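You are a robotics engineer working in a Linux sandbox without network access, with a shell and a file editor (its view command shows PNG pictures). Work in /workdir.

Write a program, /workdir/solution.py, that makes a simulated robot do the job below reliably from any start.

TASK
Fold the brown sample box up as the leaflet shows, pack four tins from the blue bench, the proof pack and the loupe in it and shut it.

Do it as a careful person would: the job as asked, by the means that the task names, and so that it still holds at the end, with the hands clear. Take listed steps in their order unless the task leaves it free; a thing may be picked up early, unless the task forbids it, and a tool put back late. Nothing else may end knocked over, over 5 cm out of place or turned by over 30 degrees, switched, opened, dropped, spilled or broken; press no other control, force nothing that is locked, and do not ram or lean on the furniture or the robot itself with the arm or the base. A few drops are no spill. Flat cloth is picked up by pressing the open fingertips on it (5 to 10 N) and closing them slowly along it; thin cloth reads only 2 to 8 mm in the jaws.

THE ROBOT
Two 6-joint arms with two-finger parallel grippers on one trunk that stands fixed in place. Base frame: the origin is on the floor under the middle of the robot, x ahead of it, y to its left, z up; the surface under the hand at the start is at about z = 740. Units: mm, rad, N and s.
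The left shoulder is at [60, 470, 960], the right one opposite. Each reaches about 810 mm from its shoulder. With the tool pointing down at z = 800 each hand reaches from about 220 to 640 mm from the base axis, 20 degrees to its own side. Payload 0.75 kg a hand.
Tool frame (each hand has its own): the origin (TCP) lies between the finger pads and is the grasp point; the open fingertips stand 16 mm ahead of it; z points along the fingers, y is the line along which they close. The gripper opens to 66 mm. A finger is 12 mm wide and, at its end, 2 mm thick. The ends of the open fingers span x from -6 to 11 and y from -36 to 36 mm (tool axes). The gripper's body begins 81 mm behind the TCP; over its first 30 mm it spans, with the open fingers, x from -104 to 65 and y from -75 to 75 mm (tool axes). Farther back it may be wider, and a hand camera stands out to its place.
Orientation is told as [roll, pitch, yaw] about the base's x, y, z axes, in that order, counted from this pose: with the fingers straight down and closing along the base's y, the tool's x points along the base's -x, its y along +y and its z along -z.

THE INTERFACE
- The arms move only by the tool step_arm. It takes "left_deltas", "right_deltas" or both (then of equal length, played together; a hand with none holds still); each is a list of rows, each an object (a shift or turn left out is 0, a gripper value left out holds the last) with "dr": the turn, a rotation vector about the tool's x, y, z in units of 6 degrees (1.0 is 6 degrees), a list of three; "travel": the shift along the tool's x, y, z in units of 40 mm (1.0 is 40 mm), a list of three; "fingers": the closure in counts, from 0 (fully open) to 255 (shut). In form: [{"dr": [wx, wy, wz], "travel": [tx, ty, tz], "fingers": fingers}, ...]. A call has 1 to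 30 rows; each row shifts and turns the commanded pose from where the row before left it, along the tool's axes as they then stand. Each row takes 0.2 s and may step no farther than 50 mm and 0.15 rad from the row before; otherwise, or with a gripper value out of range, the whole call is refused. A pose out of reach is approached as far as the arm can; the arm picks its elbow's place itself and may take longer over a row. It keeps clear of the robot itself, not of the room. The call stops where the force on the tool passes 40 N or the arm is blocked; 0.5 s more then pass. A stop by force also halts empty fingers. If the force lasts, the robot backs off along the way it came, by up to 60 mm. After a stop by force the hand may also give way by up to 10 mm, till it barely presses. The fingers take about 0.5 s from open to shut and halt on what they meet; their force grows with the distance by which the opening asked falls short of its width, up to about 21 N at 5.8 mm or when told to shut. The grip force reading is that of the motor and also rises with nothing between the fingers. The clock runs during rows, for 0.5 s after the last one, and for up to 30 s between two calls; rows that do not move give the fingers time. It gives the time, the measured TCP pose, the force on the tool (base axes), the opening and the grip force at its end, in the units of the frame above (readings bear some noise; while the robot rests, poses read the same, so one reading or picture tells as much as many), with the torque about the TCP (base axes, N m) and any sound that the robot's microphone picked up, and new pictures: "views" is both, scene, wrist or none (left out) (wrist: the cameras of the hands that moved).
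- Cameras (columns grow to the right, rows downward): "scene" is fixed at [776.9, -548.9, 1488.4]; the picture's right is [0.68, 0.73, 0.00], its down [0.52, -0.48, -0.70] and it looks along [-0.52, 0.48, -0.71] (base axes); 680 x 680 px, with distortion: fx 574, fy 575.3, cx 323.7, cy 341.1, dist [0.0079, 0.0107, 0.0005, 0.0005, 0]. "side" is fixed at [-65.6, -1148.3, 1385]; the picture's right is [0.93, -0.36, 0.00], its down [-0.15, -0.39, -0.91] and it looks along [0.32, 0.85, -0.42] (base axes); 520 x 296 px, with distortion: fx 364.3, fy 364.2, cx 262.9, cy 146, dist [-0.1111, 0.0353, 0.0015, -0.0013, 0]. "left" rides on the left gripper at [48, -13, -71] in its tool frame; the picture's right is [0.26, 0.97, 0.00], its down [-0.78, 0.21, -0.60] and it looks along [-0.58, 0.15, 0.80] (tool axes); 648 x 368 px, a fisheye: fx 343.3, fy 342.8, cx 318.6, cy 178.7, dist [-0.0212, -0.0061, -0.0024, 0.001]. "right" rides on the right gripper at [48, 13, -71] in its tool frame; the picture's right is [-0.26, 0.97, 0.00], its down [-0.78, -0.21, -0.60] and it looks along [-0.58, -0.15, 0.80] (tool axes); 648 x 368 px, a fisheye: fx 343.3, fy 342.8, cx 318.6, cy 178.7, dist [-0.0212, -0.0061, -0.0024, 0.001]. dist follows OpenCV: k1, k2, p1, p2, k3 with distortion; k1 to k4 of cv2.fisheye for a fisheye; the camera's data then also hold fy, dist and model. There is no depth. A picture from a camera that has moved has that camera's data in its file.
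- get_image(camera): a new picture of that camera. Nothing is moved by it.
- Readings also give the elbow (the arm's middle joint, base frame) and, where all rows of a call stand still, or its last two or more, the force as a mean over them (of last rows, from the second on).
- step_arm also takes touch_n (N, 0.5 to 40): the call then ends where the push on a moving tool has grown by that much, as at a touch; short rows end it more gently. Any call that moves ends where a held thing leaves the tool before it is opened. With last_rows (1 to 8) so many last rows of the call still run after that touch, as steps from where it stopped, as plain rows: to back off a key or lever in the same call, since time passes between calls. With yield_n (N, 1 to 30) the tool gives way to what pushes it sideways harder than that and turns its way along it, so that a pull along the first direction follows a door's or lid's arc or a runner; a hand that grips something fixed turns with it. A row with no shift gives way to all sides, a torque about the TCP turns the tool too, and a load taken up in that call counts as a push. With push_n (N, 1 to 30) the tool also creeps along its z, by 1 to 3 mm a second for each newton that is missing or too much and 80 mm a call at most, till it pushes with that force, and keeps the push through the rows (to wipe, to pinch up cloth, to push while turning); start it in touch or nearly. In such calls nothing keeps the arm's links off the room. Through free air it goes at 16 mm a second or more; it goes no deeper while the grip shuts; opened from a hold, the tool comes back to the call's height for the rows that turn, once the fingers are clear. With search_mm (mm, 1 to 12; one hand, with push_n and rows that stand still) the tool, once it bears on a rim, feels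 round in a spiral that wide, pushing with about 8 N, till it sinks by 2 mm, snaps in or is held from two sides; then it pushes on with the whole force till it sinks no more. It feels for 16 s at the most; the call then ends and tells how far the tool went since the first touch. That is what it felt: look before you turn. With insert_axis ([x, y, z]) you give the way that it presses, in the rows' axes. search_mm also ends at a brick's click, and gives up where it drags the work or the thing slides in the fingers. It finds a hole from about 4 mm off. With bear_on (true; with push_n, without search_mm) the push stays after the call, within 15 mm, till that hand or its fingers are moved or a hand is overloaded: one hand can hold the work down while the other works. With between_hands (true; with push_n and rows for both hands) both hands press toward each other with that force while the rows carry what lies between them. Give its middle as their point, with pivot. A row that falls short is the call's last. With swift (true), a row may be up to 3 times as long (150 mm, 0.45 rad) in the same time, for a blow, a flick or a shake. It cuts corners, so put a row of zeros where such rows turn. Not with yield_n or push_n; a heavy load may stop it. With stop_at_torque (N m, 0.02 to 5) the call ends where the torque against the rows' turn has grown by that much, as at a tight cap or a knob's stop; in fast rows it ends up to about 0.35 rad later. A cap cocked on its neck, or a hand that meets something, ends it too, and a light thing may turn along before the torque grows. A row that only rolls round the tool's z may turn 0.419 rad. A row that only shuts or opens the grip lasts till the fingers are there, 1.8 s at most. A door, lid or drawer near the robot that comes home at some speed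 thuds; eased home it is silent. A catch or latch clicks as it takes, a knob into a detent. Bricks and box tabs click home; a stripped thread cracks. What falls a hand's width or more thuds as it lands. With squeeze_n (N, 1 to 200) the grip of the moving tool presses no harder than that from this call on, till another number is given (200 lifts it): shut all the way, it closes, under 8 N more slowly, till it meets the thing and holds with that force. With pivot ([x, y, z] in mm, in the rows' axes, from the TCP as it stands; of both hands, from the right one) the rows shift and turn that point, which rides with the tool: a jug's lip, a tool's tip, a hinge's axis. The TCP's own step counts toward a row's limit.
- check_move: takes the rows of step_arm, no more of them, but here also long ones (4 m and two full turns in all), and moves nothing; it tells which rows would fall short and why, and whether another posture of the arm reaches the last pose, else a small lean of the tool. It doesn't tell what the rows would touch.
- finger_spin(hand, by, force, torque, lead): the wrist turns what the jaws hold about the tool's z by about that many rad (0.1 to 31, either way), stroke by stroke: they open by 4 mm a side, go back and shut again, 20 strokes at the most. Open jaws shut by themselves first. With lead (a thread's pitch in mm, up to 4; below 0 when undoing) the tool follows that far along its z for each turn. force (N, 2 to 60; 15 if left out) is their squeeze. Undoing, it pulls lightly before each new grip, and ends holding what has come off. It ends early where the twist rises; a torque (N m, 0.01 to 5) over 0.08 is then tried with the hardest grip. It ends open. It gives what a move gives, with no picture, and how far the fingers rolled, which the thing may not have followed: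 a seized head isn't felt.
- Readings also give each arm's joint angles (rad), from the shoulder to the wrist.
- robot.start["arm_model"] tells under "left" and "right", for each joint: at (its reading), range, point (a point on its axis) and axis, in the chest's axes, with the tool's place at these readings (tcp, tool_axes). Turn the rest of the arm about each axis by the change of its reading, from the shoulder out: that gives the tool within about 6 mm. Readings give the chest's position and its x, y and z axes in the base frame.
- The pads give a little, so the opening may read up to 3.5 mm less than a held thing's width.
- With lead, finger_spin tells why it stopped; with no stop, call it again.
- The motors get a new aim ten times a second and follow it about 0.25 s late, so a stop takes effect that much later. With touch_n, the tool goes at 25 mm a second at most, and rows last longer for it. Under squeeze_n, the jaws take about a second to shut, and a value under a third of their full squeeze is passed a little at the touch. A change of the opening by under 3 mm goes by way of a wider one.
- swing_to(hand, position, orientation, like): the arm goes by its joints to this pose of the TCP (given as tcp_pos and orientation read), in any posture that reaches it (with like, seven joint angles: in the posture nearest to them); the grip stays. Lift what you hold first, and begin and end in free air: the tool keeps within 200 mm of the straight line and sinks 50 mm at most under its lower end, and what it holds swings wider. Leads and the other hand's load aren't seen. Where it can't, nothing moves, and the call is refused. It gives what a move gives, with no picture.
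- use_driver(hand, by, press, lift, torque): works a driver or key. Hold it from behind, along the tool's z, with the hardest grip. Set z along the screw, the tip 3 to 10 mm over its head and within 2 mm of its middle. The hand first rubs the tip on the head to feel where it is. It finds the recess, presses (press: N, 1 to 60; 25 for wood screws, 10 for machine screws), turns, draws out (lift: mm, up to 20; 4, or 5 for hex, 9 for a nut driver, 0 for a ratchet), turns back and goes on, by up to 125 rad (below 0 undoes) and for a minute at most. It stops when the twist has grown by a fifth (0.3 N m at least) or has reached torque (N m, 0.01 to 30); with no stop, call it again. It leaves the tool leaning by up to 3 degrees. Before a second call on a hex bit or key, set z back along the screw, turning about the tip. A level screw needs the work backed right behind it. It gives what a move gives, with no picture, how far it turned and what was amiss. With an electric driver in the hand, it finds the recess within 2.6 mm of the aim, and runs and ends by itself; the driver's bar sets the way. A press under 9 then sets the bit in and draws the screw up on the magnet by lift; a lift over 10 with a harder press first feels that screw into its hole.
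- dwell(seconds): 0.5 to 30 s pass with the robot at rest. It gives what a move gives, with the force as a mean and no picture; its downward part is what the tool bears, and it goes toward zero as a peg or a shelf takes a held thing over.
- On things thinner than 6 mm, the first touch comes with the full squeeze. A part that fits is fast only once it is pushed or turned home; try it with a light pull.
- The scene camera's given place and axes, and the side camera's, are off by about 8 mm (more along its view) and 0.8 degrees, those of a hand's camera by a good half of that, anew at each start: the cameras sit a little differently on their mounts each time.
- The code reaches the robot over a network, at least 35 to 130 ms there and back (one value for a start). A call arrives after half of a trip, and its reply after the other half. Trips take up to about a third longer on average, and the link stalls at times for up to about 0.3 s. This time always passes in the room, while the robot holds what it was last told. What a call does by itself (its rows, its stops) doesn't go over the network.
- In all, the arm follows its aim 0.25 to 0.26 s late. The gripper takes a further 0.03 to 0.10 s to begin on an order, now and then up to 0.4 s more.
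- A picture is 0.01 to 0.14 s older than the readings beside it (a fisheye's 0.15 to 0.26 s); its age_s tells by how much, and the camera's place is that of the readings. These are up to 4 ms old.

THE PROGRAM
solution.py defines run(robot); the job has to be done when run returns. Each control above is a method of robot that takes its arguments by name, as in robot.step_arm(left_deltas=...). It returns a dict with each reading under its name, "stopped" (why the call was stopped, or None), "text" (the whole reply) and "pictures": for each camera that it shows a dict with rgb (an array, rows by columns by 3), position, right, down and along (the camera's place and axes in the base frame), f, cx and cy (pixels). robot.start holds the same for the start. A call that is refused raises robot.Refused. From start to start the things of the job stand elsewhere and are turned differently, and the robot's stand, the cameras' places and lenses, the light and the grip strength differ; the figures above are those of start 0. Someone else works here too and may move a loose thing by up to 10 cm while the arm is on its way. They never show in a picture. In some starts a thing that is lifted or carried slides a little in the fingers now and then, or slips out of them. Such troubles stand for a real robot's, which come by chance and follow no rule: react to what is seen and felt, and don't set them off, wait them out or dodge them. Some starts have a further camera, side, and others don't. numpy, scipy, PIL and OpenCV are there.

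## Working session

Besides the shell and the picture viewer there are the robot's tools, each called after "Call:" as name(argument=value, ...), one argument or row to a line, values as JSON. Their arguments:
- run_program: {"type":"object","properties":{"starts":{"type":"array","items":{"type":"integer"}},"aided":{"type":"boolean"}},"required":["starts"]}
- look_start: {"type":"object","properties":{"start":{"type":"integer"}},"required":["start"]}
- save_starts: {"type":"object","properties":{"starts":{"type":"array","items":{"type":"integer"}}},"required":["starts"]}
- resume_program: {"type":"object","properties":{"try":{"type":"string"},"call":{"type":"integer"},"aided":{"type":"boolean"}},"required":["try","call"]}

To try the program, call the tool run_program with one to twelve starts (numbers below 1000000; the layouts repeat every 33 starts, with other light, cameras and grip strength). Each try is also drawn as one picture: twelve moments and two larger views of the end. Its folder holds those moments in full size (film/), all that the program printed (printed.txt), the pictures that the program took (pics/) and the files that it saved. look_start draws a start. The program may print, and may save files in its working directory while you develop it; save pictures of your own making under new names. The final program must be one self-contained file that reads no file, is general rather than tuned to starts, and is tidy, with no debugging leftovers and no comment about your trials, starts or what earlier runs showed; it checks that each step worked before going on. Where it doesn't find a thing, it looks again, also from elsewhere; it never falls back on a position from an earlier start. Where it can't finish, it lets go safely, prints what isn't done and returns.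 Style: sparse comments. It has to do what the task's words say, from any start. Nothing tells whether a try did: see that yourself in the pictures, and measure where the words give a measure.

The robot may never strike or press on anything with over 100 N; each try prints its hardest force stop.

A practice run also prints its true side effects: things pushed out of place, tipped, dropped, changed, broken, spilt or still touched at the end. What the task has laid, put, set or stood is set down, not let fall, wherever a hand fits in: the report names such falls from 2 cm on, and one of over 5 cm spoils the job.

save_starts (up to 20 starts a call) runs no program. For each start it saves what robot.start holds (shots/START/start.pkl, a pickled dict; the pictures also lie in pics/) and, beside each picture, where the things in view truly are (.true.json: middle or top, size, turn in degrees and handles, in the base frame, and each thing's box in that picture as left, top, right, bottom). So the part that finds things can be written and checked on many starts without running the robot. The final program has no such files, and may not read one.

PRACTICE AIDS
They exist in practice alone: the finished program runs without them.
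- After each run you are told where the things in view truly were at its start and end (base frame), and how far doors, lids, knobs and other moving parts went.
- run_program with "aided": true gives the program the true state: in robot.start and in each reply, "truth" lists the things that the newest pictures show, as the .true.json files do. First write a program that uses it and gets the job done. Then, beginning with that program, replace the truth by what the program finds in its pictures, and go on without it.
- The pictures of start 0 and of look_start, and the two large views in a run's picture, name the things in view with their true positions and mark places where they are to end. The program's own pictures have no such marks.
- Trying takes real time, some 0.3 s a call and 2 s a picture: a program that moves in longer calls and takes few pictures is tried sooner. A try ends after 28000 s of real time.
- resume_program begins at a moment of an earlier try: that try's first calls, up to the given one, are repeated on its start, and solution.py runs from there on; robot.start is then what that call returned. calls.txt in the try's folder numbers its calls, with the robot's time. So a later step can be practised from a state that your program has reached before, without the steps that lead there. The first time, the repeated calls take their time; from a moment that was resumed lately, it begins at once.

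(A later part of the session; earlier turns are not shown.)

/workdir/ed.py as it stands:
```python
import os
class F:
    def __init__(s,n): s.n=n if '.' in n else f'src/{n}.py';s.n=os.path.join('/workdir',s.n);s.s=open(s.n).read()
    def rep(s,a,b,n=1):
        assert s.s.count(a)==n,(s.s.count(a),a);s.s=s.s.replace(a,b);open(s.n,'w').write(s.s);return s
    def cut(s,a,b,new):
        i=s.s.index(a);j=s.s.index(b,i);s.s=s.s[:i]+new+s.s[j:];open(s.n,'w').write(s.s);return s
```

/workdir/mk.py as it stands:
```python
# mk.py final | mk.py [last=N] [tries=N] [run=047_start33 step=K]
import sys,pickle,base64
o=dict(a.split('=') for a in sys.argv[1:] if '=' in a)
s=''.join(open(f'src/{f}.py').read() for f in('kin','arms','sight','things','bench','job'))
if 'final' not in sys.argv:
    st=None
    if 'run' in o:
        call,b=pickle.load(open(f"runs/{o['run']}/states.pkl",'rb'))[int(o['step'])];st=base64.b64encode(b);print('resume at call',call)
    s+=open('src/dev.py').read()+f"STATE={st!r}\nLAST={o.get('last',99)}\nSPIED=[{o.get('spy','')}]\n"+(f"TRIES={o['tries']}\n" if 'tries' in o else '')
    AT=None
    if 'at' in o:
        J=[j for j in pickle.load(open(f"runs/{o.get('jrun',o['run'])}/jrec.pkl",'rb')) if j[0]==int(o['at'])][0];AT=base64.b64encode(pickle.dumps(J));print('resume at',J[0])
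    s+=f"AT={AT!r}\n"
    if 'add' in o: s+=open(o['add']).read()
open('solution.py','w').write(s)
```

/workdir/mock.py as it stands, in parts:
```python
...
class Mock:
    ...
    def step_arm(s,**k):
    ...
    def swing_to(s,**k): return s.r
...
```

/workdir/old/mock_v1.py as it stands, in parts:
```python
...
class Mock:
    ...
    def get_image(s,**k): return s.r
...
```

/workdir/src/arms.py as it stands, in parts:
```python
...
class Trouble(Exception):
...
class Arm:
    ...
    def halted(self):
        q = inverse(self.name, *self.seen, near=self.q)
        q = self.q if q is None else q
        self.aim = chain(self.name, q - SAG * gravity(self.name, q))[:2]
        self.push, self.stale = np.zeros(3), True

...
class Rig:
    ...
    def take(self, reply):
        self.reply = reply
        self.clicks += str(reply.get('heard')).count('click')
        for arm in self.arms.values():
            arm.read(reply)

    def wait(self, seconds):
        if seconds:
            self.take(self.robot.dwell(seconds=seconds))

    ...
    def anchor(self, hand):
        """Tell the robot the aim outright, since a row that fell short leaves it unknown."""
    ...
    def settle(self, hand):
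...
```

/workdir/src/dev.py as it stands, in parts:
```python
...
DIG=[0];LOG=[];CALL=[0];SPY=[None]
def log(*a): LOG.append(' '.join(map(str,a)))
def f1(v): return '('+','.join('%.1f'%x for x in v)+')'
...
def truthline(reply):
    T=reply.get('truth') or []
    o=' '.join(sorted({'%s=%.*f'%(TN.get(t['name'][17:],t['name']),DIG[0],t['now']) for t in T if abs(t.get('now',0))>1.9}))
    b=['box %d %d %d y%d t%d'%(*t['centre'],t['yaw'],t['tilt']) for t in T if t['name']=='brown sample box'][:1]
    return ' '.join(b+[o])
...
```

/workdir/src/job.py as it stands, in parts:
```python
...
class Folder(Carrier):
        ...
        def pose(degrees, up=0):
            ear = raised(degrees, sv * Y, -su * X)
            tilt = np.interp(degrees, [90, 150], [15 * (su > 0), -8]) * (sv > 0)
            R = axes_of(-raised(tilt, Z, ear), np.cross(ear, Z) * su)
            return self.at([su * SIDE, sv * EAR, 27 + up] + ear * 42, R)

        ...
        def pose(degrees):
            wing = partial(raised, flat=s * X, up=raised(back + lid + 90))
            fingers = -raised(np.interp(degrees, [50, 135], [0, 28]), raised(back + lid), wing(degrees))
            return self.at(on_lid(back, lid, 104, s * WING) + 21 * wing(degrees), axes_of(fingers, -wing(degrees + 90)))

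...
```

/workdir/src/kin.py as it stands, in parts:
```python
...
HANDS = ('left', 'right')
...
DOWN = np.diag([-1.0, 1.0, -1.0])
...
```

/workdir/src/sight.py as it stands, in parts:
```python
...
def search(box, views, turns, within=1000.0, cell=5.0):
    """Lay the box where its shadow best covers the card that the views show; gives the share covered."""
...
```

```bash
cd /workdir && cut -c1-220 runs/070*/log.txt | sed 's/fbe=[0-9]* //; s/nbe=[0-9]* //' | grep -v seat_tabs; grep -n -B3 "TROUBLE" runs/066_start107/log.txt | cut -c1-200 | head -40
```

```text
STEP 9 roll the inner wall over call 310
311 686s lock_front:4>roll_inner_wall:9 R(-0,-169,100) e(-0.3,0.3,-0.8) F(-7,-6,1) w66.0 | box 362 13 741 y0 t0 front=34 fs=67 ns=68 top=47
312 688s roll_inner_wall:10>jaws:7 R(-0,-169,55) e(-0.1,1.2,-1.7) F(1,2,4) w66.0 | box 362 13 741 y0 t0 ffe=57 front=34 fs=67 top=47
313 692s roll_inner_wall:11>jaws:7 R(-0,-89,51) e(2.7,-1.4,2.3) F(-8,-9,5) w65.9 | box 363 13 741 y0 t0 ffe=100 front=81 inner=5 nfe=98 top=67
314 694s roll_inner_wall:13>jaws:7 R(-0,-86,44) e(2.6,-1.4,0.1) F(-6,-8,8) w66.0 | box 363 13 741 y0 t0 ffe=94 front=80 inner=9 nfe=89 top=82
315 700s roll_inner_wall:18>jaws:7 R(-0,-68,9) e(-4.1,-0.6,-5.3) F(-4,-4,0) w28.0 STOP stopped in row 26 (right hand): the held thing left the tool; the comm | box 362 12 741 y0 t0 ffe=90 front=88 inner=61 
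316 701s roll_inner_wall:18>jaws:7
317 702s roll_inner_wall:18>jaws:7
318 702s roll_inner_wall:18>jaws:7 | box 363 12 741 y0 t0 ffe=88 front=77 inner=61 nfe=89 top=60
319 704s roll_inner_wall:20>jaws:7 L(-0,62,7) e(1.5,-1.8,-0.7) F(-3,3,14) w38.2 R(-0,-77,9) e(-4.9,5.8,-3.7) F(12,20,-10) w39.4 | box 362 9 742 y0 t1 ffe=88 front=76 inner=63 nfe=89 top=59
320 705s lock_front:4>roll_inner_wall:21 R(-0,-77,9) e(-4.8,5.4,-3.6) F(11,18,-8) w39.4 | box 362 9 743 y0 t1 ffe=88 front=76 inner=64 nfe=89 top=58
321 707s roll_inner_wall:18>jaws:7 R(-0,-68,9) e(-5.0,-4.9,-6.5) F(-11,-14,10) w38.8 | box 362 9 741 y0 t0 ffe=89 front=77 inner=68 nfe=89 top=55
322 708s roll_inner_wall:20>jaws:7 R(-0,-77,9) e(-4.5,4.5,-4.9) F(10,18,-8) w38.8 | box 362 9 742 y0 t1 ffe=88 front=76 inner=68 nfe=89 top=54
323 710s lock_front:4>roll_inner_wall:21 R(-0,-77,9) e(-4.4,4.2,-4.6) F(10,17,-8) w38.8 | box 362 9 742 y0 t1 ffe=88 front=76 inner=69 nfe=89 top=54
324 711s roll_inner_wall:18>jaws:7 R(-0,-68,9) e(-4.4,-4.7,-6.8) F(-11,-15,15) w37.6 | box 362 9 741 y0 t0 ffe=88 front=78 inner=78 nfe=89 top=46
325 713s roll_inner_wall:20>jaws:7 R(-0,-77,9) e(-4.4,4.1,-3.6) F(11,18,-10) w37.6 | box 362 9 743 y0 t1 ffe=88 front=77 inner=79 nfe=89 top=44
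326 714s lock_front:4>roll_inner_wall:21 R(-0,-77,9) e(-4.4,3.9,-3.5) F(10,17,-10) w37.4 | box 362 8 743 y0 t1 ffe=88 front=76 inner=79 nfe=89 top=44
  TROUBLE it does not close on the ears
327 715s look_again:2>retreat:8 R(-4,-74,6) e(2.9,-3.9,-1.3) F(4,2,3) w51.8 | box 362 8 741 y0 t0 ffe=85 front=63 inner=44 nfe=87 top=44
328 719s look_again:2>retreat:13 R(-21,-97,184) e(1.9,-1.3,-2.5) F(0,1,-6) w51.5 | box 362 8 741 y0 t0 fs=82 inner=44 ns=85 top=44
329 722s look_again:2>retreat:14 R(-2,-298,219) e(0.3,1.7,0.3) F(9,5,1) w65.5 | box 362 8 741 y0 t0 front=44 fs=82 ns=85
330 723s look_again:2>retreat:15
331 724s look_again:2>retreat:8 L(3,61,6) e(0.2,-0.8,0.1) F(-1,2,7) w52.1 | box 362 8 741 y0 t0 ffe=79 front=44 fs=82 ns=85
332 728s look_again:2>retreat:13 L(-18,132,187) e(-0.9,2.1,-0.1) F(1,-0,-6) w52.1 | box 362 8 741 y0 t0 ns=85
333 730s look_again:2>retreat:14 L(-2,281,219) e(0.5,0.9,-0.1) F(-0,1,-7) w66.0 | box 362 8 741 y0 t0 front=44 inner=44 top=44
334 730s look_again:2>retreat:15
335 732s locate:2>look:2 | box 362 8 741 y0 t0 front=44 inner=44 top=44
  LOC (356.8,4.1,-1.3) ffe=67 front=43 fs=80 nfe=62 ns=88 top=85 mis 0.011 [141, 170, 118]
  TRU box 362 8 741 y0 t0 front=44 inner=44 top=44
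336 735s haul:3>stand_by:2 | box 362 8 741 y0 t0 front=44 inner=44 top=44
337 738s grab_side:1>grab:5 R(-98,-35,80) e(-1.7,-2.4,-0.9) F(-6,-10,2) w37.4 | box 362 8 741 y0 t0 ffe=79 front=44 inner=44 nfe=82 ns=85 top=44
338 740s grab_side:1>grab:6 R(-98,-35,20) e(-2.1,0.6,0.7) F(1,2,4) w37.4 | box 362 8 741 y0 t0 ffe=79 front=44 inner=44 nfe=82 ns=85 top=44
339 741s grab_side:1>grab:7 | box 362 8 741 y0 t0 ffe=79 front=44 inner=44 nfe=82 ns=85 top=44
340 742s grab:8>clamp:1 R(-98,-35,20) e(1.2,-0.9,-1.0) F(-2,-5,5) w2.2 | box 360 7 742 y-1 t0 ffe=78 front=42 inner=44 nfe=85 ns=89 top=44
341 744s lock_front:1>haul:7 R(-86,-37,20) e(-2.0,0.0,-0.7) F(-8,-10,6) w2.2 | box 368 8 742 y0 t0 ffe=78 front=42 inner=44 nfe=86 ns=89 top=44
342 745s look:1>let_go:4 R(-98,-35,20) e(0.8,-0.7,-1.7) F(-2,-5,4) w38.2 | box 368 8 741 y0 t0 ffe=78 front=42 inner=44 nfe=81 ns=85 top=44
343 746s look:1>let_go:6 R(-98,-35,84) e(3.1,-1.5,-1.2) F(-0,0,-7) w38.2 | box 368 8 741 y0 t0 ffe=78 front=42 inner=44 nfe=81 ns=85 top=44
344 750s locate:2>look:2 R(-8,-294,219) e(2.0,1.7,0.8) F(9,6,0) w66.0 | box 368 8 741 y0 t0 front=42 inner=44 top=44
  LOC (364.0,3.5,-0.8) ffe=66 front=42 fs=81 nfe=65 ns=85 top=85 mis 0.011 [163, 175, 117]
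  TRU box 368 8 741 y0 t0 front=42 inner=44 top=44
345 753s roll_inner_wall:7>pin:5 L(0,64,84) e(-1.5,-0.4,1.1) F(-0,0,3) w40.0 | box 368 8 741 y0 t0 fs=82 inner=44 nfe=81 ns=85
346 755s roll_inner_wall:7>pin:7 L(0,64,15) e(-2.5,0.9,-1.4) F(-7,5,4) w40.0 | box 368 8 741 y0 t0 fs=82 nfe=81 ns=85
347 756s roll_inner_wall:7>pin:8 | box 368 8 741 y0 t0 front=42 fs=82 nfe=81 ns=85
348 756s roll_inner_wall:7>pin:8 | box 368 8 741 y0 t0 front=42 fs=82 nfe=81 ns=85
349 758s roll_inner_wall:7>pin:9 L(0,64,7) e(0.8,0.4,1.1) F(-6,4,7) w40.0 | box 368 8 741 y0 t0 front=42 fs=82 nfe=81 ns=85
350 760s roll_inner_wall:7>pin:10 L(0,64,7) e(6.4,0.8,-1.3) F(-2,2,24) w40.0 | box 368 8 741 y0 t0 ffe=78 front=42 fs=82 ns=85
351 763s lock_front:4>roll_inner_wall:9 R(-0,-139,98) e(0.1,1.7,0.9) F(-2,-3,3) w66.0 | box 368 8 741 y0 t0 front=42 fs=82 inner=44 ns=85 top=44
352 764s roll_inner_wall:10>jaws:7 R(-0,-139,53) e(-0.6,2.3,0.3) F(3,1,4) w66.0 | box 368 8 741 y0 t0 ffe=78 front=42 inner=44 nfe=81 top=44
353 768s roll_inner_wall:11>jaws:7 R(-0,-89,51) e(2.5,-1.4,-1.0) F(-8,-9,3) w65.8 | box 368 8 741 y0 t0 ffe=87 front=63 inner=46 nfe=84 top=56
354 770s roll_inner_wall:13>jaws:7 R(-0,-86,44) e(2.3,-0.6,-0.2) F(-6,-7,8) w66.0 | box 368 8 741 y0 t0 ffe=89 front=66 inner=52 nfe=86 top=56
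355 775s roll_inner_wall:18>jaws:7 R(-0,-68,9) e(2.7,0.1,-1.7) F(1,0,8) w35.6 | box 368 8 741 y0 t0 ffe=89 front=80 inner=97 nfe=89 top=34
356 777s roll_inner_wall:20>jaws:7 L(0,64,7) e(6.8,-0.2,-1.0) F(0,-1,14) w40.0 R(-0,-77,9) e(-2.4,3.7,-2.0) F(12,16,-3) w34.4 | box 365 2 742 y-1 t0 ffe=89 front=81 inner=99 nfe=89 top=32
357 778s lock_front:4>roll_inner_wall:21 R(-0,-77,9) e(-2.4,3.5,-1.9) F(10,15,-2) w34.4 | box 365 2 742 y-1 t0 ffe=89 front=81 inner=99 nfe=89 top=32
358 780s roll_inner_wall:18>jaws:7 R(-0,-68,9) e(-2.5,-5.3,-6.7) F(-11,-14,11) w31.1 | box 365 2 741 y-1 t0 ffe=89 front=84 inner=108 nfe=89 top=29
359 782s roll_inner_wall:20>jaws:7 R(-0,-77,9) e(-2.8,2.8,-6.6) F(12,19,-5) w31.2 | box 364 1 741 y-1 t0 ffe=89 front=84 inner=107 nfe=89 top=30
360 783s lock_front:4>roll_inner_wall:21 R(-0,-77,9) e(-2.9,2.6,-6.4) F(11,17,-3) w31.2 | box 364 1 742 y-1 t0 ffe=89 front=84 inner=107 nfe=89 top=30
361 785s roll_inner_wall:18>jaws:7 R(-0,-68,9) e(-2.7,-6.1,-6.9) F(-10,-15,14) w31.1 | box 364 1 741 y-1 t0 ffe=89 front=84 inner=107 nfe=89 top=30
362 786s roll_inner_wall:20>jaws:7 R(-0,-77,9) e(-4.0,1.0,-6.0) F(12,18,-5) w31.2 | box 363 -1 742 y-2 t0 ffe=89 front=84 inner=106 nfe=89 top=30
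363 787s lock_front:4>roll_inner_wall:21 R(-0,-77,9) e(-4.2,0.7,-5.8) F(11,18,-4) w31.2 | box 363 -1 742 y-2 t0 ffe=89 front=84 inner=106 nfe=89 top=30
  TROUBLE it does not close on the ears
364 788s look_again:2>retreat:8 R(-4,-77,3) e(1.4,-4.9,-0.7) F(4,2,7) w45.4 | box 363 -1 741 y-2 t0 ffe=86 front=68 inner=62 nfe=88 top=41
365 792s look_again:2>retreat:13 R(-21,-100,184) e(2.0,-1.5,-2.3) F(1,1,-6) w45.2 | box 363 -1 741 y-2 t0 fs=82 inner=62 ns=85
366 795s look_again:2>retreat:14 R(0,-293,219) e(1.0,1.9,1.5) F(9,5,1) w66.0 | box 363 -1 741 y-2 t0 fs=82 ns=85
367 796s look_again:2>retreat:15
368 797s look_again:2>retreat:8 L(6,64,6) e(-0.2,0.1,0.2) F(1,0,6) w54.0 | box 363 -1 741 y-2 t0 fs=82 ns=85
369 801s look_again:2>retreat:13 L(-15,134,187) e(1.1,0.3,-1.2) F(-1,0,-7) w54.0 | box 363 -1 741 y-2 t0 ns=85
370 803s look_again:2>retreat:14 L(-8,286,219) e(1.1,0.2,1.7) F(-0,-0,-7) w66.0 | box 363 -1 741 y-2 t0 ffe=79 front=44 inner=62 top=42
371 804s look_again:2>retreat:15
372 805s locate:2>look:2 | box 363 -1 741 y-2 t0 ffe=79 front=44 inner=62 top=42
  LOC (360.2,-6.3,-2.1) ffe=66 front=44 fs=82 inner=56 nfe=62 ns=84 top=52 mis 0.011 [212, 182, 113]
  TRU box 363 -1 741 y-2 t0 ffe=79 front=44 inner=62 top=42
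373 812s roll_inner_wall:7>pin:5 L(0,64,84) e(-1.9,1.0,-0.3) F(1,-1,4) w40.0 | box 363 -1 741 y-2 t0 fs=82 inner=62 nfe=82 ns=85
374 814s roll_inner_wall:7>pin:7 L(-0,64,15) e(-2.5,1.7,-1.4) F(-6,5,6) w40.0 | box 363 -1 741 y-2 t0 fs=82 inner=62 nfe=82 ns=85
375 814s roll_inner_wall:7>pin:8 | box 363 -1 741 y-2 t0 fs=82 inner=62 nfe=82 ns=85
376 816s roll_inner_wall:7>pin:9 L(-0,64,7) e(1.5,-1.4,-0.6) F(-6,6,6) w40.0 | box 363 -1 741 y-2 t0 front=44 fs=82 nfe=82 ns=85
377 817s roll_inner_wall:7>pin:10 L(-0,64,7) e(4.4,-2.3,-1.4) F(-4,2,24) w40.0 | box 363 -1 741 y-2 t0 front=44 fs=82 inner=62 ns=85
378 821s lock_front:4>roll_inner_wall:9 R(-0,-127,87) e(-1.1,-0.0,-1.1) F(-6,-6,2) w66.0 | box 363 -1 741 y-2 t0 ffe=78 front=44 inner=62 nfe=82 top=42
379 822s roll_inner_wall:10>jaws:7 R(-0,-127,42) e(-2.4,1.7,-1.3) F(-1,-3,5) w66.0 | box 363 -1 741 y-2 t0 ffe=77 front=41 inner=62 nfe=81 top=51
380 826s roll_inner_wall:11>jaws:7 R(-0,-89,51) e(0.0,-0.0,0.1) F(-7,-8,1) w66.0 | box 363 -1 741 y-2 t0 ffe=79 front=44 inner=62 nfe=82 top=52
381 827s roll_inner_wall:13>jaws:7 R(-0,-86,44) e(-1.7,-2.3,-5.3) F(-6,-7,3) w66.0 | box 363 -1 741 y-2 t0 ffe=79 front=44 inner=62 nfe=82 top=52
382 833s roll_inner_wall:18>jaws:7 R(-0,-68,9) e(0.2,-1.2,-2.5) F(-6,-10,11) w37.0 | box 363 -1 741 y-2 t0 ffe=88 front=76 inner=93 nfe=88 top=29
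383 834s roll_inner_wall:20>jaws:7 L(-0,64,7) e(6.3,-2.7,-0.9) F(0,-1,13) w40.0 R(-0,-77,9) e(-2.0,6.1,-2.2) F(10,18,-2) w37.0 | box 362 -3 741 y-2 t0 ffe=88 front=76 inner=93 nfe=88 top=29
384 836s lock_front:4>roll_inner_wall:21 R(-0,-77,9) e(-2.2,5.7,-2.1) F(9,16,-2) w37.0 | box 362 -3 741 y-2 t0 ffe=88 front=76 inner=93 nfe=88 top=29
385 838s roll_inner_wall:18>jaws:7 R(-0,-68,9) e(-2.8,-2.7,-6.5) F(-9,-11,8) w35.4 | box 362 -3 741 y-2 t0 ffe=89 front=78 inner=96 nfe=89 top=30
386 839s roll_inner_wall:20>jaws:7 R(-0,-77,9) e(-4.4,3.8,-4.0) F(11,18,-4) w35.4 | box 360 -6 743 y-3 t1 ffe=89 front=77 inner=96 nfe=89 top=30
387 840s lock_front:4>roll_inner_wall:21 R(-0,-77,9) e(-4.4,3.6,-3.7) F(7,14,-2) w35.4 | box 360 -6 743 y-3 t1 ffe=89 front=77 inner=96 nfe=89 top=30
388 842s roll_inner_wall:18>jaws:7 R(-0,-68,9) e(-3.8,-5.7,-6.6) F(-10,-15,14) w34.7 | box 361 -6 741 y-2 t0 ffe=89 front=78 inner=101 nfe=89 top=26
389 844s roll_inner_wall:20>jaws:7 R(-0,-77,9) e(-3.5,3.2,-4.8) F(10,17,-3) w34.9 | box 361 -6 742 y-2 t0 ffe=89 front=77 inner=101 nfe=89 top=25
390 845s lock_front:4>roll_inner_wall:21 R(-0,-77,9) e(-3.5,3.1,-4.5) F(10,15,-3) w34.9 | box 361 -6 742 y-2 t1 ffe=89 front=77 inner=101 nfe=89 top=25
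  TROUBLE it does not close on the ears
391 846s look_again:2>retreat:8 R(-4,-74,5) e(1.6,-3.5,-2.1) F(1,-1,5) w49.3 | box 361 -6 741 y-2 t0 ffe=86 front=64 inner=62 nfe=87 top=41
392 849s look_again:2>retreat:13 R(-20,-98,184) e(2.4,-1.4,-2.2) F(1,1,-7) w49.0 | box 361 -6 741 y-2 t0 fs=82 inner=62 ns=85 top=42
393 853s look_again:2>retreat:14 R(10,-283,219) e(-0.5,-0.8,-0.5) F(10,4,1) w65.9 | box 361 -6 741 y-2 t0 ffe=79 fs=82 ns=85
394 854s look_again:2>retreat:15
395 855s look_again:2>retreat:8 L(5,62,6) e(-0.6,0.2,0.4) F(5,-3,-1) w54.0 | box 361 -6 741 y-2 t0 ffe=79 fs=82 ns=85
396 858s look_again:2>retreat:13 L(-16,131,187) e(-0.2,-0.5,-2.3) F(-0,-0,-7) w54.0 | box 361 -6 741 y-2 t0 ns=85
397 860s look_again:2>retreat:14 L(-11,296,219) e(0.6,-1.1,0.2) F(1,-0,-6) w66.0 | box 361 -6 741 y-2 t0 ffe=79 front=44 inner=62 top=42
398 861s look_again:2>retreat:15
399 862s locate:2>look:2 | box 361 -6 741 y-2 t0 ffe=79 front=44 inner=62 top=42
  LOC (357.2,-10.8,-3.0) ffe=66 front=44 fs=83 inner=56 nfe=62 ns=85 top=50 mis 0.009 [175, 188, 111]
  TRU box 361 -6 741 y-2 t0 ffe=79 front=44 inner=62 top=42
400 868s haul:3>stand_by:2 | box 361 -6 741 y-2 t0 ffe=79 front=44 inner=62 top=42
401 870s grab_side:1>grab:5 R(-98,-35,80) e(-0.7,-3.9,-0.2) F(-5,-10,2) w37.9 | box 361 -6 741 y-2 t0 ffe=79 front=44 inner=62 nfe=82 ns=85 top=42
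402 872s grab_side:1>grab:6 R(-98,-35,20) e(-0.7,-0.9,-0.9) F(0,-1,4) w37.9 | box 361 -6 741 y-2 t0 ffe=79 front=44 inner=62 nfe=82 ns=85 top=42
403 873s grab_side:1>grab:7 | box 361 -6 741 y-2 t0 ffe=79 front=44 inner=62 nfe=82 ns=85 top=42
404 874s grab_side:1>grab:7 | box 361 -6 741 y-2 t0 ffe=79 front=44 inner=62 nfe=82 ns=85 top=42
405 875s grab_side:1>grab:7 | box 361 -6 741 y-2 t0 ffe=79 front=44 inner=62 nfe=82 ns=85 top=42
406 876s grab:8>clamp:1 R(-98,-35,20) e(0.8,0.8,-0.3) F(-0,1,3) w2.2 | box 360 -7 741 y-2 t0 ffe=78 front=42 inner=62 nfe=84 ns=88 top=42
407 878s lock_front:1>haul:7 R(-86,-25,20) e(-0.2,-1.0,-0.6) F(-5,-8,3) w2.2 | box 370 5 742 y0 t0 ffe=78 front=42 inner=62 nfe=86 ns=89 top=42
408 879s look:1>let_go:4 R(-98,-35,20) e(-0.0,-0.9,-0.7) F(-3,-5,4) w38.2 | box 370 5 742 y0 t0 ffe=78 front=42 inner=62 nfe=81 ns=85 top=42
409 880s look:1>let_go:6 R(-98,-35,84) e(0.9,-3.1,-0.0) F(0,1,-6) w38.2 | box 370 5 742 y0 t0 ffe=78 front=42 inner=62 nfe=81 ns=85 top=42
410 884s locate:2>look:2 R(-8,-294,219) e(1.8,0.4,-1.8) F(10,5,1) w66.0 | box 370 5 742 y0 t0 ffe=78 front=42 inner=62 top=42
  LOC (366.7,0.7,-1.0) ffe=64 front=42 fs=82 inner=55 nfe=65 ns=84 top=50 mis 0.010 [161, 175, 118]
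  TRU box 370 5 742 y0 t0 ffe=78 front=42 inner=62 top=42
411 887s roll_inner_wall:7>pin:5 L(0,64,84) e(-0.5,1.0,-0.5) F(1,-1,4) w40.0 | box 370 5 742 y0 t0 fs=82 inner=62 nfe=81 ns=85
412 889s roll_inner_wall:7>pin:7 L(-0,64,15) e(-1.6,-0.1,-1.2) F(-6,6,5) w40.0 | box 370 5 742 y0 t0 front=42 fs=82 nfe=81 ns=85
413 890s roll_inner_wall:7>pin:8 | box 370 5 742 y0 t0 front=42 fs=82 nfe=81 ns=85
414 890s roll_inner_wall:7>pin:8 | box 370 5 742 y0 t0 fs=82 inner=62 nfe=81 ns=85
415 891s roll_inner_wall:7>pin:8 | box 370 5 742 y0 t0 fs=82 inner=62 nfe=81 ns=85
416 892s roll_inner_wall:7>pin:9 L(-0,64,7) e(1.4,1.0,1.4) F(-6,6,5) w40.0 | box 370 5 742 y0 t0 front=42 fs=82 nfe=81 ns=85
417 894s roll_inner_wall:7>pin:10 L(-0,64,7) e(4.1,0.6,-1.2) F(-3,3,24) w40.0 | box 370 5 741 y0 t0 front=42 fs=82 nfe=81 ns=85
418 898s lock_front:4>roll_inner_wall:9 R(-0,-130,88) e(-1.0,-1.4,-1.7) F(-7,-8,3) w66.0 | box 370 5 741 y0 t0 ffe=78 front=42 inner=62 nfe=81 top=42
419 899s roll_inner_wall:10>jaws:7 R(-0,-130,43) e(-1.9,0.4,-0.2) F(2,1,4) w66.0 | box 370 5 741 y0 t0 ffe=78 front=42 inner=62 nfe=81 top=43
420 903s roll_inner_wall:11>jaws:7 R(-0,-89,51) e(-1.1,-1.3,-1.6) F(-8,-9,2) w66.0 | box 370 5 741 y0 t0 ffe=79 front=44 inner=62 nfe=82 top=51
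421 904s roll_inner_wall:13>jaws:7 R(-0,-86,44) e(-1.8,-2.2,-5.1) F(-4,-5,3) w66.0 | box 370 5 741 y0 t0 ffe=79 front=44 inner=62 nfe=82 top=51
422 910s roll_inner_wall:18>jaws:7 R(-0,-68,9) e(0.2,-2.1,-1.7) F(-5,-9,11) w37.3 | box 370 5 741 y0 t0 ffe=88 front=76 inner=92 nfe=88 top=28
423 912s roll_inner_wall:20>jaws:7 L(-0,64,7) e(5.1,-0.4,-1.1) F(1,-1,13) w40.0 R(-0,-77,9) e(-1.7,5.6,-1.5) F(11,17,-1) w37.2 | box 369 4 741 y-1 t0 ffe=88 front=76 inner=92 nfe=88 top=27
424 913s lock_front:4>roll_inner_wall:21 R(-0,-77,9) e(-1.8,5.3,-1.5) F(11,15,-1) w37.2 | box 369 4 741 y-1 t0 ffe=88 front=76 inner=92 nfe=88 top=27
425 915s roll_inner_wall:18>jaws:7 R(-0,-68,9) e(-2.1,-3.0,-6.8) F(-8,-11,8) w35.5 | box 369 4 741 y-1 t0 ffe=89 front=78 inner=96 nfe=89 top=29
426 916s roll_inner_wall:20>jaws:7 R(-0,-77,9) e(-3.9,3.4,-4.7) F(12,19,-3) w35.4 | box 367 1 742 y-2 t1 ffe=88 front=77 inner=96 nfe=88 top=28
427 918s lock_front:4>roll_inner_wall:21 R(-0,-77,9) e(-3.9,3.1,-4.4) F(10,16,-2) w35.4 | box 367 0 742 y-2 t1 ffe=88 front=77 inner=96 nfe=88 top=28
428 920s roll_inner_wall:18>jaws:7 R(-0,-68,9) e(-3.7,-6.1,-6.7) F(-12,-14,14) w34.8 | box 368 0 741 y-1 t0 ffe=89 front=78 inner=101 nfe=89 top=25
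429 921s roll_inner_wall:20>jaws:7 R(-0,-77,9) e(-4.0,2.7,-3.5) F(11,18,-3) w35.0 | box 367 0 743 y-2 t1 ffe=88 front=77 inner=100 nfe=89 top=24
430 922s lock_front:4>roll_inner_wall:21 R(-0,-77,9) e(-4.1,2.6,-3.3) F(10,17,-1) w35.0 | box 367 0 743 y-2 t1 ffe=88 front=77 inner=100 nfe=89 top=25
  TROUBLE it does not close on the ears
431 923s look_again:2>retreat:8 R(-4,-75,6) e(2.8,-3.7,-2.0) F(2,1,4) w49.4 | box 367 0 741 y-2 t0 ffe=86 front=64 inner=62 nfe=87 top=40
432 927s look_again:2>retreat:13 R(-21,-98,184) e(0.1,-1.1,-2.7) F(1,1,-6) w49.0 | box 367 0 741 y-2 t0 fs=82 inner=62 ns=85 top=41
433 930s look_again:2>retreat:14 R(-2,-290,219) e(1.1,2.1,-1.3) F(11,5,1) w66.0 | box 367 0 741 y-2 t0 fs=82 ns=85
434 931s look_again:2>retreat:15
435 932s look_again:2>retreat:8 L(4,64,6) e(0.1,-0.2,0.1) F(-3,4,6) w54.0 | box 367 0 741 y-2 t0 fs=82 ns=85
436 936s look_again:2>retreat:13 L(-17,134,187) e(0.3,-0.5,-0.6) F(-1,-1,-7) w54.0 | box 367 0 741 y-2 t0 ns=85
437 938s look_again:2>retreat:14 L(-12,289,219) e(3.1,0.3,-0.7) F(0,1,-7) w66.0 | box 367 0 741 y-2 t0 ffe=79 front=44 inner=62 top=41
438 938s look_again:2>retreat:15
439 940s locate:2>look:2 | box 367 0 741 y-2 t0 ffe=79 front=44 inner=62 top=41
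  LOC (363.4,-4.6,-2.2) ffe=65 front=44 fs=81 inner=54 nfe=63 ns=84 top=49 mis 0.012 [146, 172, 126]
  TRU box 367 0 741 y-2 t0 ffe=79 front=44 inner=62 top=41
440 947s roll_inner_wall:7>pin:5 L(-0,64,84) e(-1.9,-0.1,0.1) F(1,-0,4) w40.0 | box 367 0 741 y-2 t0 fs=82 inner=62 nfe=82 ns=85
441 948s roll_inner_wall:7>pin:7 L(0,64,15) e(-2.6,0.2,-2.4) F(-6,6,6) w40.0 | box 367 0 741 y-2 t0 fs=82 inner=62 nfe=82 ns=85
442 949s roll_inner_wall:7>pin:8 | box 367 0 741 y-2 t0 fs=82 inner=62 nfe=82 ns=85
443 950s roll_inner_wall:7>pin:9 L(0,64,7) e(0.9,-0.8,0.6) F(-7,5,6) w40.0 | box 367 0 741 y-2 t0 front=44 fs=82 nfe=82 ns=85
444 952s roll_inner_wall:7>pin:10 L(0,64,7) e(4.0,0.8,-1.1) F(1,-1,22) w40.0 | box 367 0 741 y-2 t0 front=44 fs=82 nfe=82 ns=85
445 956s lock_front:4>roll_inner_wall:9 R(-0,-129,90) e(-0.4,1.4,-0.9) F(-5,-5,2) w66.0 | box 367 0 741 y-2 t0 ffe=78 front=44 inner=62 nfe=82 top=41
446 957s roll_inner_wall:10>jaws:7 R(-0,-129,45) e(-0.4,2.6,-0.3) F(1,3,5) w66.0 | box 367 0 741 y-2 t0 ffe=78 front=43 inner=62 nfe=81 top=43
447 961s roll_inner_wall:11>jaws:7 R(-0,-89,51) e(-1.3,-0.5,-1.8) F(-8,-8,1) w66.0 | box 367 0 741 y-2 t0 ffe=79 front=44 inner=62 nfe=82 top=51
448 962s roll_inner_wall:13>jaws:7 R(-0,-86,44) e(-2.1,-2.8,-5.2) F(-6,-9,3) w66.0 | box 367 0 741 y-2 t0 ffe=79 front=44 inner=62 nfe=82 top=51
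449 968s roll_inner_wall:18>jaws:7 R(-0,-68,9) e(1.3,-1.6,-1.8) F(-6,-11,10) w37.0 | box 368 0 741 y-1 t0 ffe=88 front=76 inner=94 nfe=88 top=27
450 970s roll_inner_wall:20>jaws:7 L(0,64,7) e(4.9,0.5,-0.9) F(-1,1,13) w40.0 R(-0,-77,9) e(-1.3,4.9,-1.7) F(11,17,-1) w37.0 | box 366 -2 741 y-2 t0 ffe=88 front=76 inner=94 nfe=88 top=27
451 971s lock_front:4>roll_inner_wall:21 R(-0,-77,9) e(-1.4,4.6,-1.7) F(10,16,-1) w37.0 | box 366 -3 741 y-2 t0 ffe=88 front=76 inner=94 nfe=88 top=27
452 973s roll_inner_wall:18>jaws:7 R(-0,-68,9) e(-1.8,-3.5,-6.7) F(-9,-12,8) w35.2 | box 366 -3 741 y-2 t0 ffe=89 front=78 inner=97 nfe=89 top=29
453 974s roll_inner_wall:20>jaws:7 R(-0,-77,9) e(-3.1,3.9,-3.8) F(12,18,-3) w35.2 | box 365 -4 743 y-3 t1 ffe=88 front=78 inner=97 nfe=89 top=28
454 975s lock_front:4>roll_inner_wall:21 R(-0,-77,9) e(-3.0,3.7,-3.6) F(10,15,-2) w35.2 | box 365 -4 743 y-3 t1 ffe=89 front=77 inner=97 nfe=89 top=28
455 977s roll_inner_wall:18>jaws:7 R(-0,-68,9) e(-3.3,-5.4,-6.9) F(-11,-14,14) w34.7 | box 365 -5 741 y-3 t0 ffe=89 front=79 inner=101 nfe=89 top=25
456 979s roll_inner_wall:20>jaws:7 R(-0,-77,9) e(-3.1,3.6,-4.9) F(11,17,-2) w34.8 | box 364 -5 742 y-3 t1 ffe=89 front=78 inner=101 nfe=89 top=25
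457 980s lock_front:4>roll_inner_wall:21 R(-0,-77,9) e(-3.3,3.4,-4.7) F(10,16,-2) w34.8 | box 364 -5 742 y-3 t1 ffe=89 front=78 inner=101 nfe=89 top=25
  TROUBLE it does not close on the ears
206-182 429s locate:2>look:2 R(0,-298,219) e(0.2,-0.9,1.9) F(11,5,0) w65.8
207-  LOC (362.1,7.7,-0.3) fbe=87 fs=84 nbe=87 ns=88 mis 0.017 [107, 116]
208-  TRU box 364 12 741 y0 t0 fbe=87 fs=84 nbe=86 ns=87
209:  TROUBLE it does not stay in
--
234-205 473s locate:2>look:2 R(0,-297,219) e(2.1,1.0,-0.2) F(11,5,0) w66.0
235-  LOC (361.5,6.9,-0.5) fbe=87 fs=84 nbe=87 ns=88 mis 0.019 [114, 115]
236-  TRU box 364 12 741 y0 t0 fbe=89 fs=84 nbe=86 ns=84
237:  TROUBLE it does not stay in
--
262-228 517s locate:2>look:2 R(1,-297,219) e(0.3,-0.3,-1.1) F(10,5,0) w66.0
263-  LOC (361.4,7.0,-0.6) fbe=87 fs=84 nbe=87 ns=88 mis 0.017 [111, 121]
264-  TRU box 364 12 741 y0 t0 fbe=89 fs=84 nbe=86 ns=85
265:  TROUBLE it does not stay in
--
288-249 560s locate:2>look:2 R(2,-297,219) e(1.1,1.0,-0.1) F(8,4,1) w65.8
289-  LOC (361.5,6.7,-0.6) fbe=87 fs=84 nbe=87 ns=88 mis 0.017 [110, 118]
290-  TRU box 364 12 741 y0 t0 fbe=89 fs=84 nbe=86 ns=87
291:  TROUBLE it does not stay in
--
403-350 761s lock_front:11>seat_tabs:5
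404-351 762s lock_front:11>seat_tabs:6 R(-0,-77,49) e(0.7,1.4,1.3) F(2,2,3) w0.0
405-352 763s lock_front:11>seat_tabs:8 R(-0,-77,49) e(-2.5,-2.9,-8.7) F(-1,-1,2) w0.0
406:  TROUBLE the wall does not stand
--
425-369 800s lock_front:4>roll_inner_wall:9 R(-0,-136,40) e(-2.8,0.9,-1.6) F(-8,-6,3) w66.0
426-370 802s roll_inner_wall:10>jaws:7 R(-0,-136,-5) e(-1.4,2.4,13.9) F(-12,-14,32) w66.0
427-371 803s roll_inner_wall:11>jaws:7 R(-0,-89,51) e(0.3,-43.7,-42.5) F(2,3,1) w66.0 STOP stopped in row 2 (right hand): the force on the tool passed its limit 
428:  TROUBLE stopped in row 2 (right hand): the force on the tool passed its limit at 42 N (the readings are from after the stop); the commanded pose is now the measured one
--
443-384 834s roll_inner_wall:7>pin:10 L(-0,64,7) e(3.0,-1.8,-1.2) F(-1,0,24) w40.0
444-385 837s lock_front:4>roll_inner_wall:9 R(-0,-136,37) e(-2.4,-0.1,-2.0) F(-8,-8,4) w66.0
445-386 839s roll_inner_wall:10>jaws:7 R(-0,-136,-8) e(-0.6,-0.0,17.2) F(2,2,4) w66.0 STOP stopped in row 4 (right hand): the force on the tool passed its limit 
446:  TROUBLE stopped in row 4 (right hand): the force on the tool passed its limit at 42 N (the readings are from after the stop); the commanded pose is now the measured one
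--
464-402 873s roll_inner_wall:7>pin:10 L(-0,64,7) e(5.0,1.1,-1.2) F(-2,3,24) w40.0
465-403 876s lock_front:4>roll_inner_wall:9 R(-0,-136,38) e(-1.8,3.4,-0.9) F(-7,-8,3) w66.0
466-404 878s roll_inner_wall:10>jaws:7 R(-0,-136,-7) e(1.4,3.6,16.3) F(1,1,4) w66.0 STOP stopped in row 4 (right hand): the force on the tool passed its limit 
467:  TROUBLE stopped in row 4 (right hand): the force on the tool passed its limit at 40 N (the readings are from after the stop); the commanded pose is now the measured one
--
```

```bash
cd /workdir && ls runs/070_start107 | head; grep -E "^ *(31[4-9])\b" runs/070_start107/calls.txt | cut -c1-400; grep -h -B1 -A4 "left the tool" runs/06[1256]*/log.txt | cut -c1-150 | grep -c "left the tool"; grep -h "left the tool" runs/06[1256]*/log.txt | awk '{print $3}' | sort | uniq -c
```

```text
calls.txt
film
film.png
jrec.pkl
log.txt
pics
printed.txt
rec.pkl
solution.py
states.pkl
314 693.5 s step_arm
315 699.5 s step_arm
316 700.8 s swing_to
317 701.6 s swing_to
318 702.4 s step_arm
319 703.9 s step_arm
19
      5 bend_side:4>tip_box:4
      1 hold_down:4>pin:10
      1 raise_side:15>slide:6
      1 raise_side:16>slide:6
      6 roll_inner_wall:16>jaws:7
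      2 roll_inner_wall:18>jaws:7
      2 roll_inner_wall:20>jaws:7
      2 slide:4>pinch_ear:13
```

```bash
cd /workdir && for d in runs/06[1-6]*; do [ -f $d/log.txt ] && grep -A5 "roll_inner.*left the tool" $d/log.txt | grep " R(" | sed -E "s/^([0-9]+) [0-9]+s ([a-z_:0-9>]+).* R\([^)]*\) (e\([^)]*\)) F\([^)]*\) (w[0-9.]+)( STOP stopped in (row [0-9]+))?.*/\2 \3 \4 \6;/; s/roll_inner_wall//; s/>jaws:7//; s/lock_front:.>//" | tr '\n' ' ' | sed "s|^|${d#runs/} |; s/$/\n/"; done
```

```text
061_start114 :16 e(-1.6,0.1,-6.0) w27.3 row 17; :18 e(-2.4,3.2,-2.9) w12.4 ; :19 e(-2.2,1.5,-3.3) w8.1 ; 
061_start116 :16 e(-2.3,0.4,-3.2) w30.4 row 17; :18 e(-2.4,2.5,-2.2) w8.7 ; :19 e(-2.5,2.4,-2.0) w8.4 ; 
061_start117 :16 e(-0.8,0.2,5.2) w34.3 row 13; :18 e(-1.3,3.1,-2.4) w13.2 ; :19 e(-1.2,0.9,-2.6) w8.2 ; 
061_start122 :16 e(-1.2,0.8,-1.1) w30.0 row 17; :18 e(-2.7,2.7,-2.7) w10.1 ; :19 e(-2.6,1.9,-2.8) w8.4 ; 
062_start119 :16 e(-0.2,-0.3,-5.8) w30.4 row 17; :18 e(-3.6,5.0,-4.1) w38.1 ; :19 e(-3.6,4.5,-4.1) w37.8 ; :16 e(-2.2,-4.5,-6.7) w35.8 ; 
063_start119 :16 e(1.6,0.1,0.4) w30.4 row 17; :18 e(-0.2,5.3,-0.6) w18.9 ; :19 e(-0.2,4.4,-0.7) w17.3 ; :16 e(-1.5,-4.2,-6.8) w26.6 ; 
065_start131 :18 e(-1.3,-4.4,2.8) w31.8 row 22; :20 e(-1.2,1.6,-3.2) w17.0 ; :21 e(-0.6,-1.4,-4.0) w8.2 ; :25 e(-0.2,-1.5,-3.7) w16.2 ; 
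066_start112 :20 e(-3.2,1.0,-5.2) w11.4 row 4; :21 e(-3.0,-0.3,-3.7) w8.1 ; :25 e(-0.5,-2.2,-3.4) w16.2 ; :26 e(-0.2,-2.1,-1.8) w16.2 ; 
```

```bash
cd /workdir && cat > exp/r3.py <<'E'
def lock_front(self):
    DIG[0]=1;rig=self.rig;arm=self.arms['right']
    def show(k):
        r=rig.robot.get_image(camera='scene');log('KEY',k,'w',arm.opening,'grip',rig.reply['right_grasp_force'],f1(arm.pose[0]),truthline(r))
    log('KEY',rig.robot.start['text'][:700].replace('\n',' | '))
    show('start')
    for a in self.arms.values(): a.halted()
    rig.wait(0.5);show('dwell')
    rig.anchor('left');show('left')
    rig.anchor('right');show('right')
    rig.take(rig.robot.step_arm(right_deltas=[{},{}]));show('rows')
    raise Trouble('end')
Folder.lock_front=lock_front
E
python3 mk.py run=070_start107 step=9 at=315 tries=1 add=exp/r3.py
```

```text
resume at call 310
resume at 315
```

Call:
resume_program(
  try="070_start107",
  call=315,
  aided=true,
)

```text
start 107: the program ran to its end; ended at 705 s after 9 calls; force stops 0; side effects: ink box front is still touched; ink box inner is still touched; picture: runs/071_start107/film.png
truly, at the start (base frame, mm): brown sample box middle [436.0, 38.0, 741.0], turned -1.0 degrees; tin middle [524.0, -239.0, 749.0], turned -79.0 degrees; brown sample box inside top [436.0, 40.0, 743.0], turned -1.0 degrees; tin middle [450.0, -228.0, 749.0], turned -77.0 degrees; tin middle [379.0, 418.0, 749.0], turned -120.0 degrees; tin middle [461.0, 431.0, 749.0], turned -23.0 degrees; proof pack middle [374.0, -276.0, 749.0], turned 5.0 degrees; loupe middle [685.0, 339.0, 749.0], turned 85.0 degrees; brown sample box lid flap middle [441.0, 336.0, 741.0], turned to 0.0 degrees (shut 90.0, open 0.0); brown sample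 box lid middle [439.0, 241.0, 741.0], turned to 0.0 degrees (shut 90.0, open 0.0); brown sample box left lid wing middle [330.0, 246.0, 741.0], turned to 0.0 degrees (shut 90.0, open 0.0); brown sample box right lid wing middle [548.0, 242.0, 741.0], turned to 0.0 degrees (shut 90.0, open 0.0); brown sample box back wall middle [437.0, 142.0, 741.0], turned to -0.0 degrees (shut 90.0, open 0.0); brown sample box left back ear middle [319.0, 144.0, 741.0], turned to 0.0 degrees (shut 90.0, open 0.0); brown sample box left front ear middle [315.0, -67.0, 741.0], turned to -0.0 degrees (shut 90.0, open 0.0); brown sample box right back ear middle [556.0, 139.0, 741.0], turned to 0.0 degrees (shut 90.0, open 0.0)
truly, at the end (base frame, mm): brown sample box middle [363.0, 10.0, 742.0], turned 0.0 degrees; tin middle [524.0, -239.0, 749.0], turned -79.0 degrees; brown sample box inside top [363.0, 12.0, 743.0], turned 0.0 degrees; tin middle [450.0, -228.0, 749.0], turned -77.0 degrees; tin middle [379.0, 418.0, 749.0], turned -120.0 degrees; tin middle [461.0, 431.0, 749.0], turned -23.0 degrees; proof pack middle [374.0, -276.0, 749.0], turned 5.0 degrees; loupe middle [685.0, 339.0, 749.0], turned 85.0 degrees; brown sample box inner wall middle [364.0, -57.0, 768.0], turned to 71.1 degrees (shut 90.0, open 0.0); brown sample box front wall middle [364.0, -72.0, 764.0], turned to 87.9 degrees (shut 90.0, open 0.0); brown sample box wall top middle [364.0, -70.0, 787.0], turned to 84.4 degrees (shut 90.0, open 0.0); brown sample box back wall middle [362.0, 114.0, 741.0], turned to 0.0 degrees (shut 90.0, open 0.0); brown sample box right back ear middle [434.0, 89.0, 764.0], turned to 88.8 degrees (shut 90.0, open 0.0); brown sample box right front ear middle [432.0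, -68.0, 764.0], turned to 89.5 degrees (shut 90.0, open 0.0); brown sample box left front ear middle [296.0, -69.0, 764.0], turned to 89.5 degrees (shut 90.0, open 0.0); brown sample box left back ear middle [291.0, 90.0, 764.0], turned to 85.6 degrees (shut 90.0, open 0.0)
truly, parts that move: brown sample box lid flap turns from 90 (shut) to 0 (open) degrees: 0 at the start, 0 to 0 on the way, 0 at the end; brown sample box lid turns from 90 (shut) to 0 (open) degrees: 0 at the start, -0.3 to 0 on the way, -0.3 at the end; brown sample box left lid wing turns from 90 (shut) to 0 (open) degrees: 0 at the start, 0 to 0 on the way, 0 at the end; brown sample box right lid wing turns from 90 (shut) to 0 (open) degrees: 0 at the start, 0 to 1.1 on the way, 1.1 at the end; brown sample box back wall turns from 90 (shut) to 0 (open) degrees: -0 at the start, -0 to 0.3 on the way, 0 at the end; brown sample box left back ear turns from 90 (shut) to 0 (open) degrees: 0 at the start, 0 to 85.6 on the way, 85.6 at the end; brown sample box left front ear turns from 90 (shut) to 0 (open) degrees: -0 at the start, -0 to 97.6 on the way, 89.5 at the end; brown sample box right back ear turns from 90 (shut) to 0 (open) degrees: 0 at the start, 0 to 88.9 on the way, 88.8 at the end
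Could not roll the inner wall over: end
FAILED 9 roll the inner wall over
```

```bash
cd /workdir && grep KEY runs/071*/log.txt | cut -c1-900
```

```text
KEY time_s: 699.5 | left_tcp_pos: [352.8, 75.9, 754.7] | left_orientation: [0.009, -0.82, -1.644] | left_ft_force: [0.1, -0.8, 0.6] | left_mean force: [-0.16, -0.07, 22.07] | left_torque: [0.18, -0.07, 0.11] | left_opening: 38.2 | left_grasp_force: 0.1 | left_joint angles: [0.688, 0.705, 0.0, 1.909, 1.614, 0.635, -2.391] | left_elbow: [245.0, 318.0, 1150.1] | right_tcp_pos: [361.6, -51.0, 762.5] | right_orientation: [0.037, 0.004, -0.045] | right_ft_force: [-4.4, -4.5, 0.7] | right_mean force: [-2.28, -2.37, 7.68] | right_torque: [0.18, -0.17, -0.02] | right_opening: 28.0 | right_grasp_force: 1.7 | right_joint angles: [0.937, 0.808, 0.0, 1.332, 0.03, 0.972, 0.967] | right_elbow: [213.1, -262.1, 1124.2] | right joints allow a turn ab
KEY start w 28.0 grip 1.7 (360.8,-60.4,759.6) box 363 13 741 y0 t0 fbe=88.9 ffe=89.5 front=88.5 inner=62.7 nbe=85.6 nfe=89.5 top=93.8
KEY dwell w 25.3 grip 5.2 (362.4,-61.2,759.2) box 363 11 742 y0 t0 fbe=88.8 ffe=89.5 front=87.6 inner=63.2 nbe=85.6 nfe=89.5 top=86.4
KEY left w 31.0 grip 2.0 (361.9,-61.8,759.3) box 363 9 741 y0 t0 fbe=88.8 ffe=89.5 front=87.6 inner=64.2 nbe=85.6 nfe=89.5 top=85.7
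KEY right w 30.4 grip 2.2 (361.1,-62.6,759.0) box 363 9 742 y0 t0 fbe=88.8 ffe=89.5 front=87.6 inner=65.8 nbe=85.6 nfe=89.5 top=84.9
KEY rows w 27.5 grip 2.0 (361.1,-62.9,759.0) box 363 10 742 y0 t0 fbe=88.8 ffe=89.5 front=87.9 inner=71.1 nbe=85.6 nfe=89.5 top=84.4
```

```bash
cd /workdir
python3 - <<'E'
from ed import F
f=F('arms')
f.rep('''            for hand in HANDS if stop else ():
                self.anchor(hand)
            played = re.search(r'row (\\d+)', stop)
            first = min(first + int(played[1]), count - 1) if played else last
''','''            played = re.search(r'row (\\d+)', stop)
            first = first + int(played[1]) if played else last
            # Half-shut jaws do not keep still after a stop, so what they are closing on cannot wait.
            if self.adrift and not isinstance(opening, list):
                self.anchor()
                first = min(first, count - 1)
''')
f.rep('''        if stop:
            for arm in self.arms.values():
                arm.halted()
        return stop
''','''        if stop:
            self.adrift = True
            for arm in self.arms.values():
                arm.halted()
        return stop
''')
f.rep("self.reply, self.clicks = robot.start, 0","self.reply, self.clicks, self.adrift = robot.start, 0, False")
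f.cut('    def anchor(self, hand):','    def settle(','''    def anchor(self):
        """Tell the robot outright to stay where it is, since a stop leaves its aim unknown."""
        self.adrift = False
        for hand, arm in self.arms.items():
            arm.halted()
            p, R = arm.aim
            with contextlib.suppress(self.robot.Refused):
                self.take(self.robot.swing_to(hand=hand, position=p.tolist(),
                                              orientation=Rot.from_matrix(R @ DOWN).as_euler('xyz').tolist()))

''')
E
head -20 src/kin.py; grep -n "anchor" src/*.py mock.py
```

```text
import copy
import itertools
import re
from functools import partial

import cv2
import numpy as np
from scipy import ndimage, sparse
from scipy.sparse.csgraph import dijkstra
from scipy.spatial.transform import Rotation as Rot

HANDS = ('left', 'right')
SIGN = {'left': -1.0, 'right': 1.0}
DOWN = np.diag([-1.0, 1.0, -1.0])
X, Y, Z = np.eye(3)
UPPER, BEND, FORE, PALM = 305.9, 0.1965, 300.0, 199.8
Q_LOW = np.array([-3.05, -1.81, 0.33, -3.05, -1.83, -3.05])
Q_HIGH = np.array([3.05, 1.22, 3.10, 3.05, 2.19, 3.05])
FLEX = np.array([0, 0.3, 2, 7, 9, 5]) / 1000

src/arms.py:161:                self.anchor()
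src/arms.py:191:    def anchor(self):
src/job.py:152:            self.rig.anchor(hand)
```

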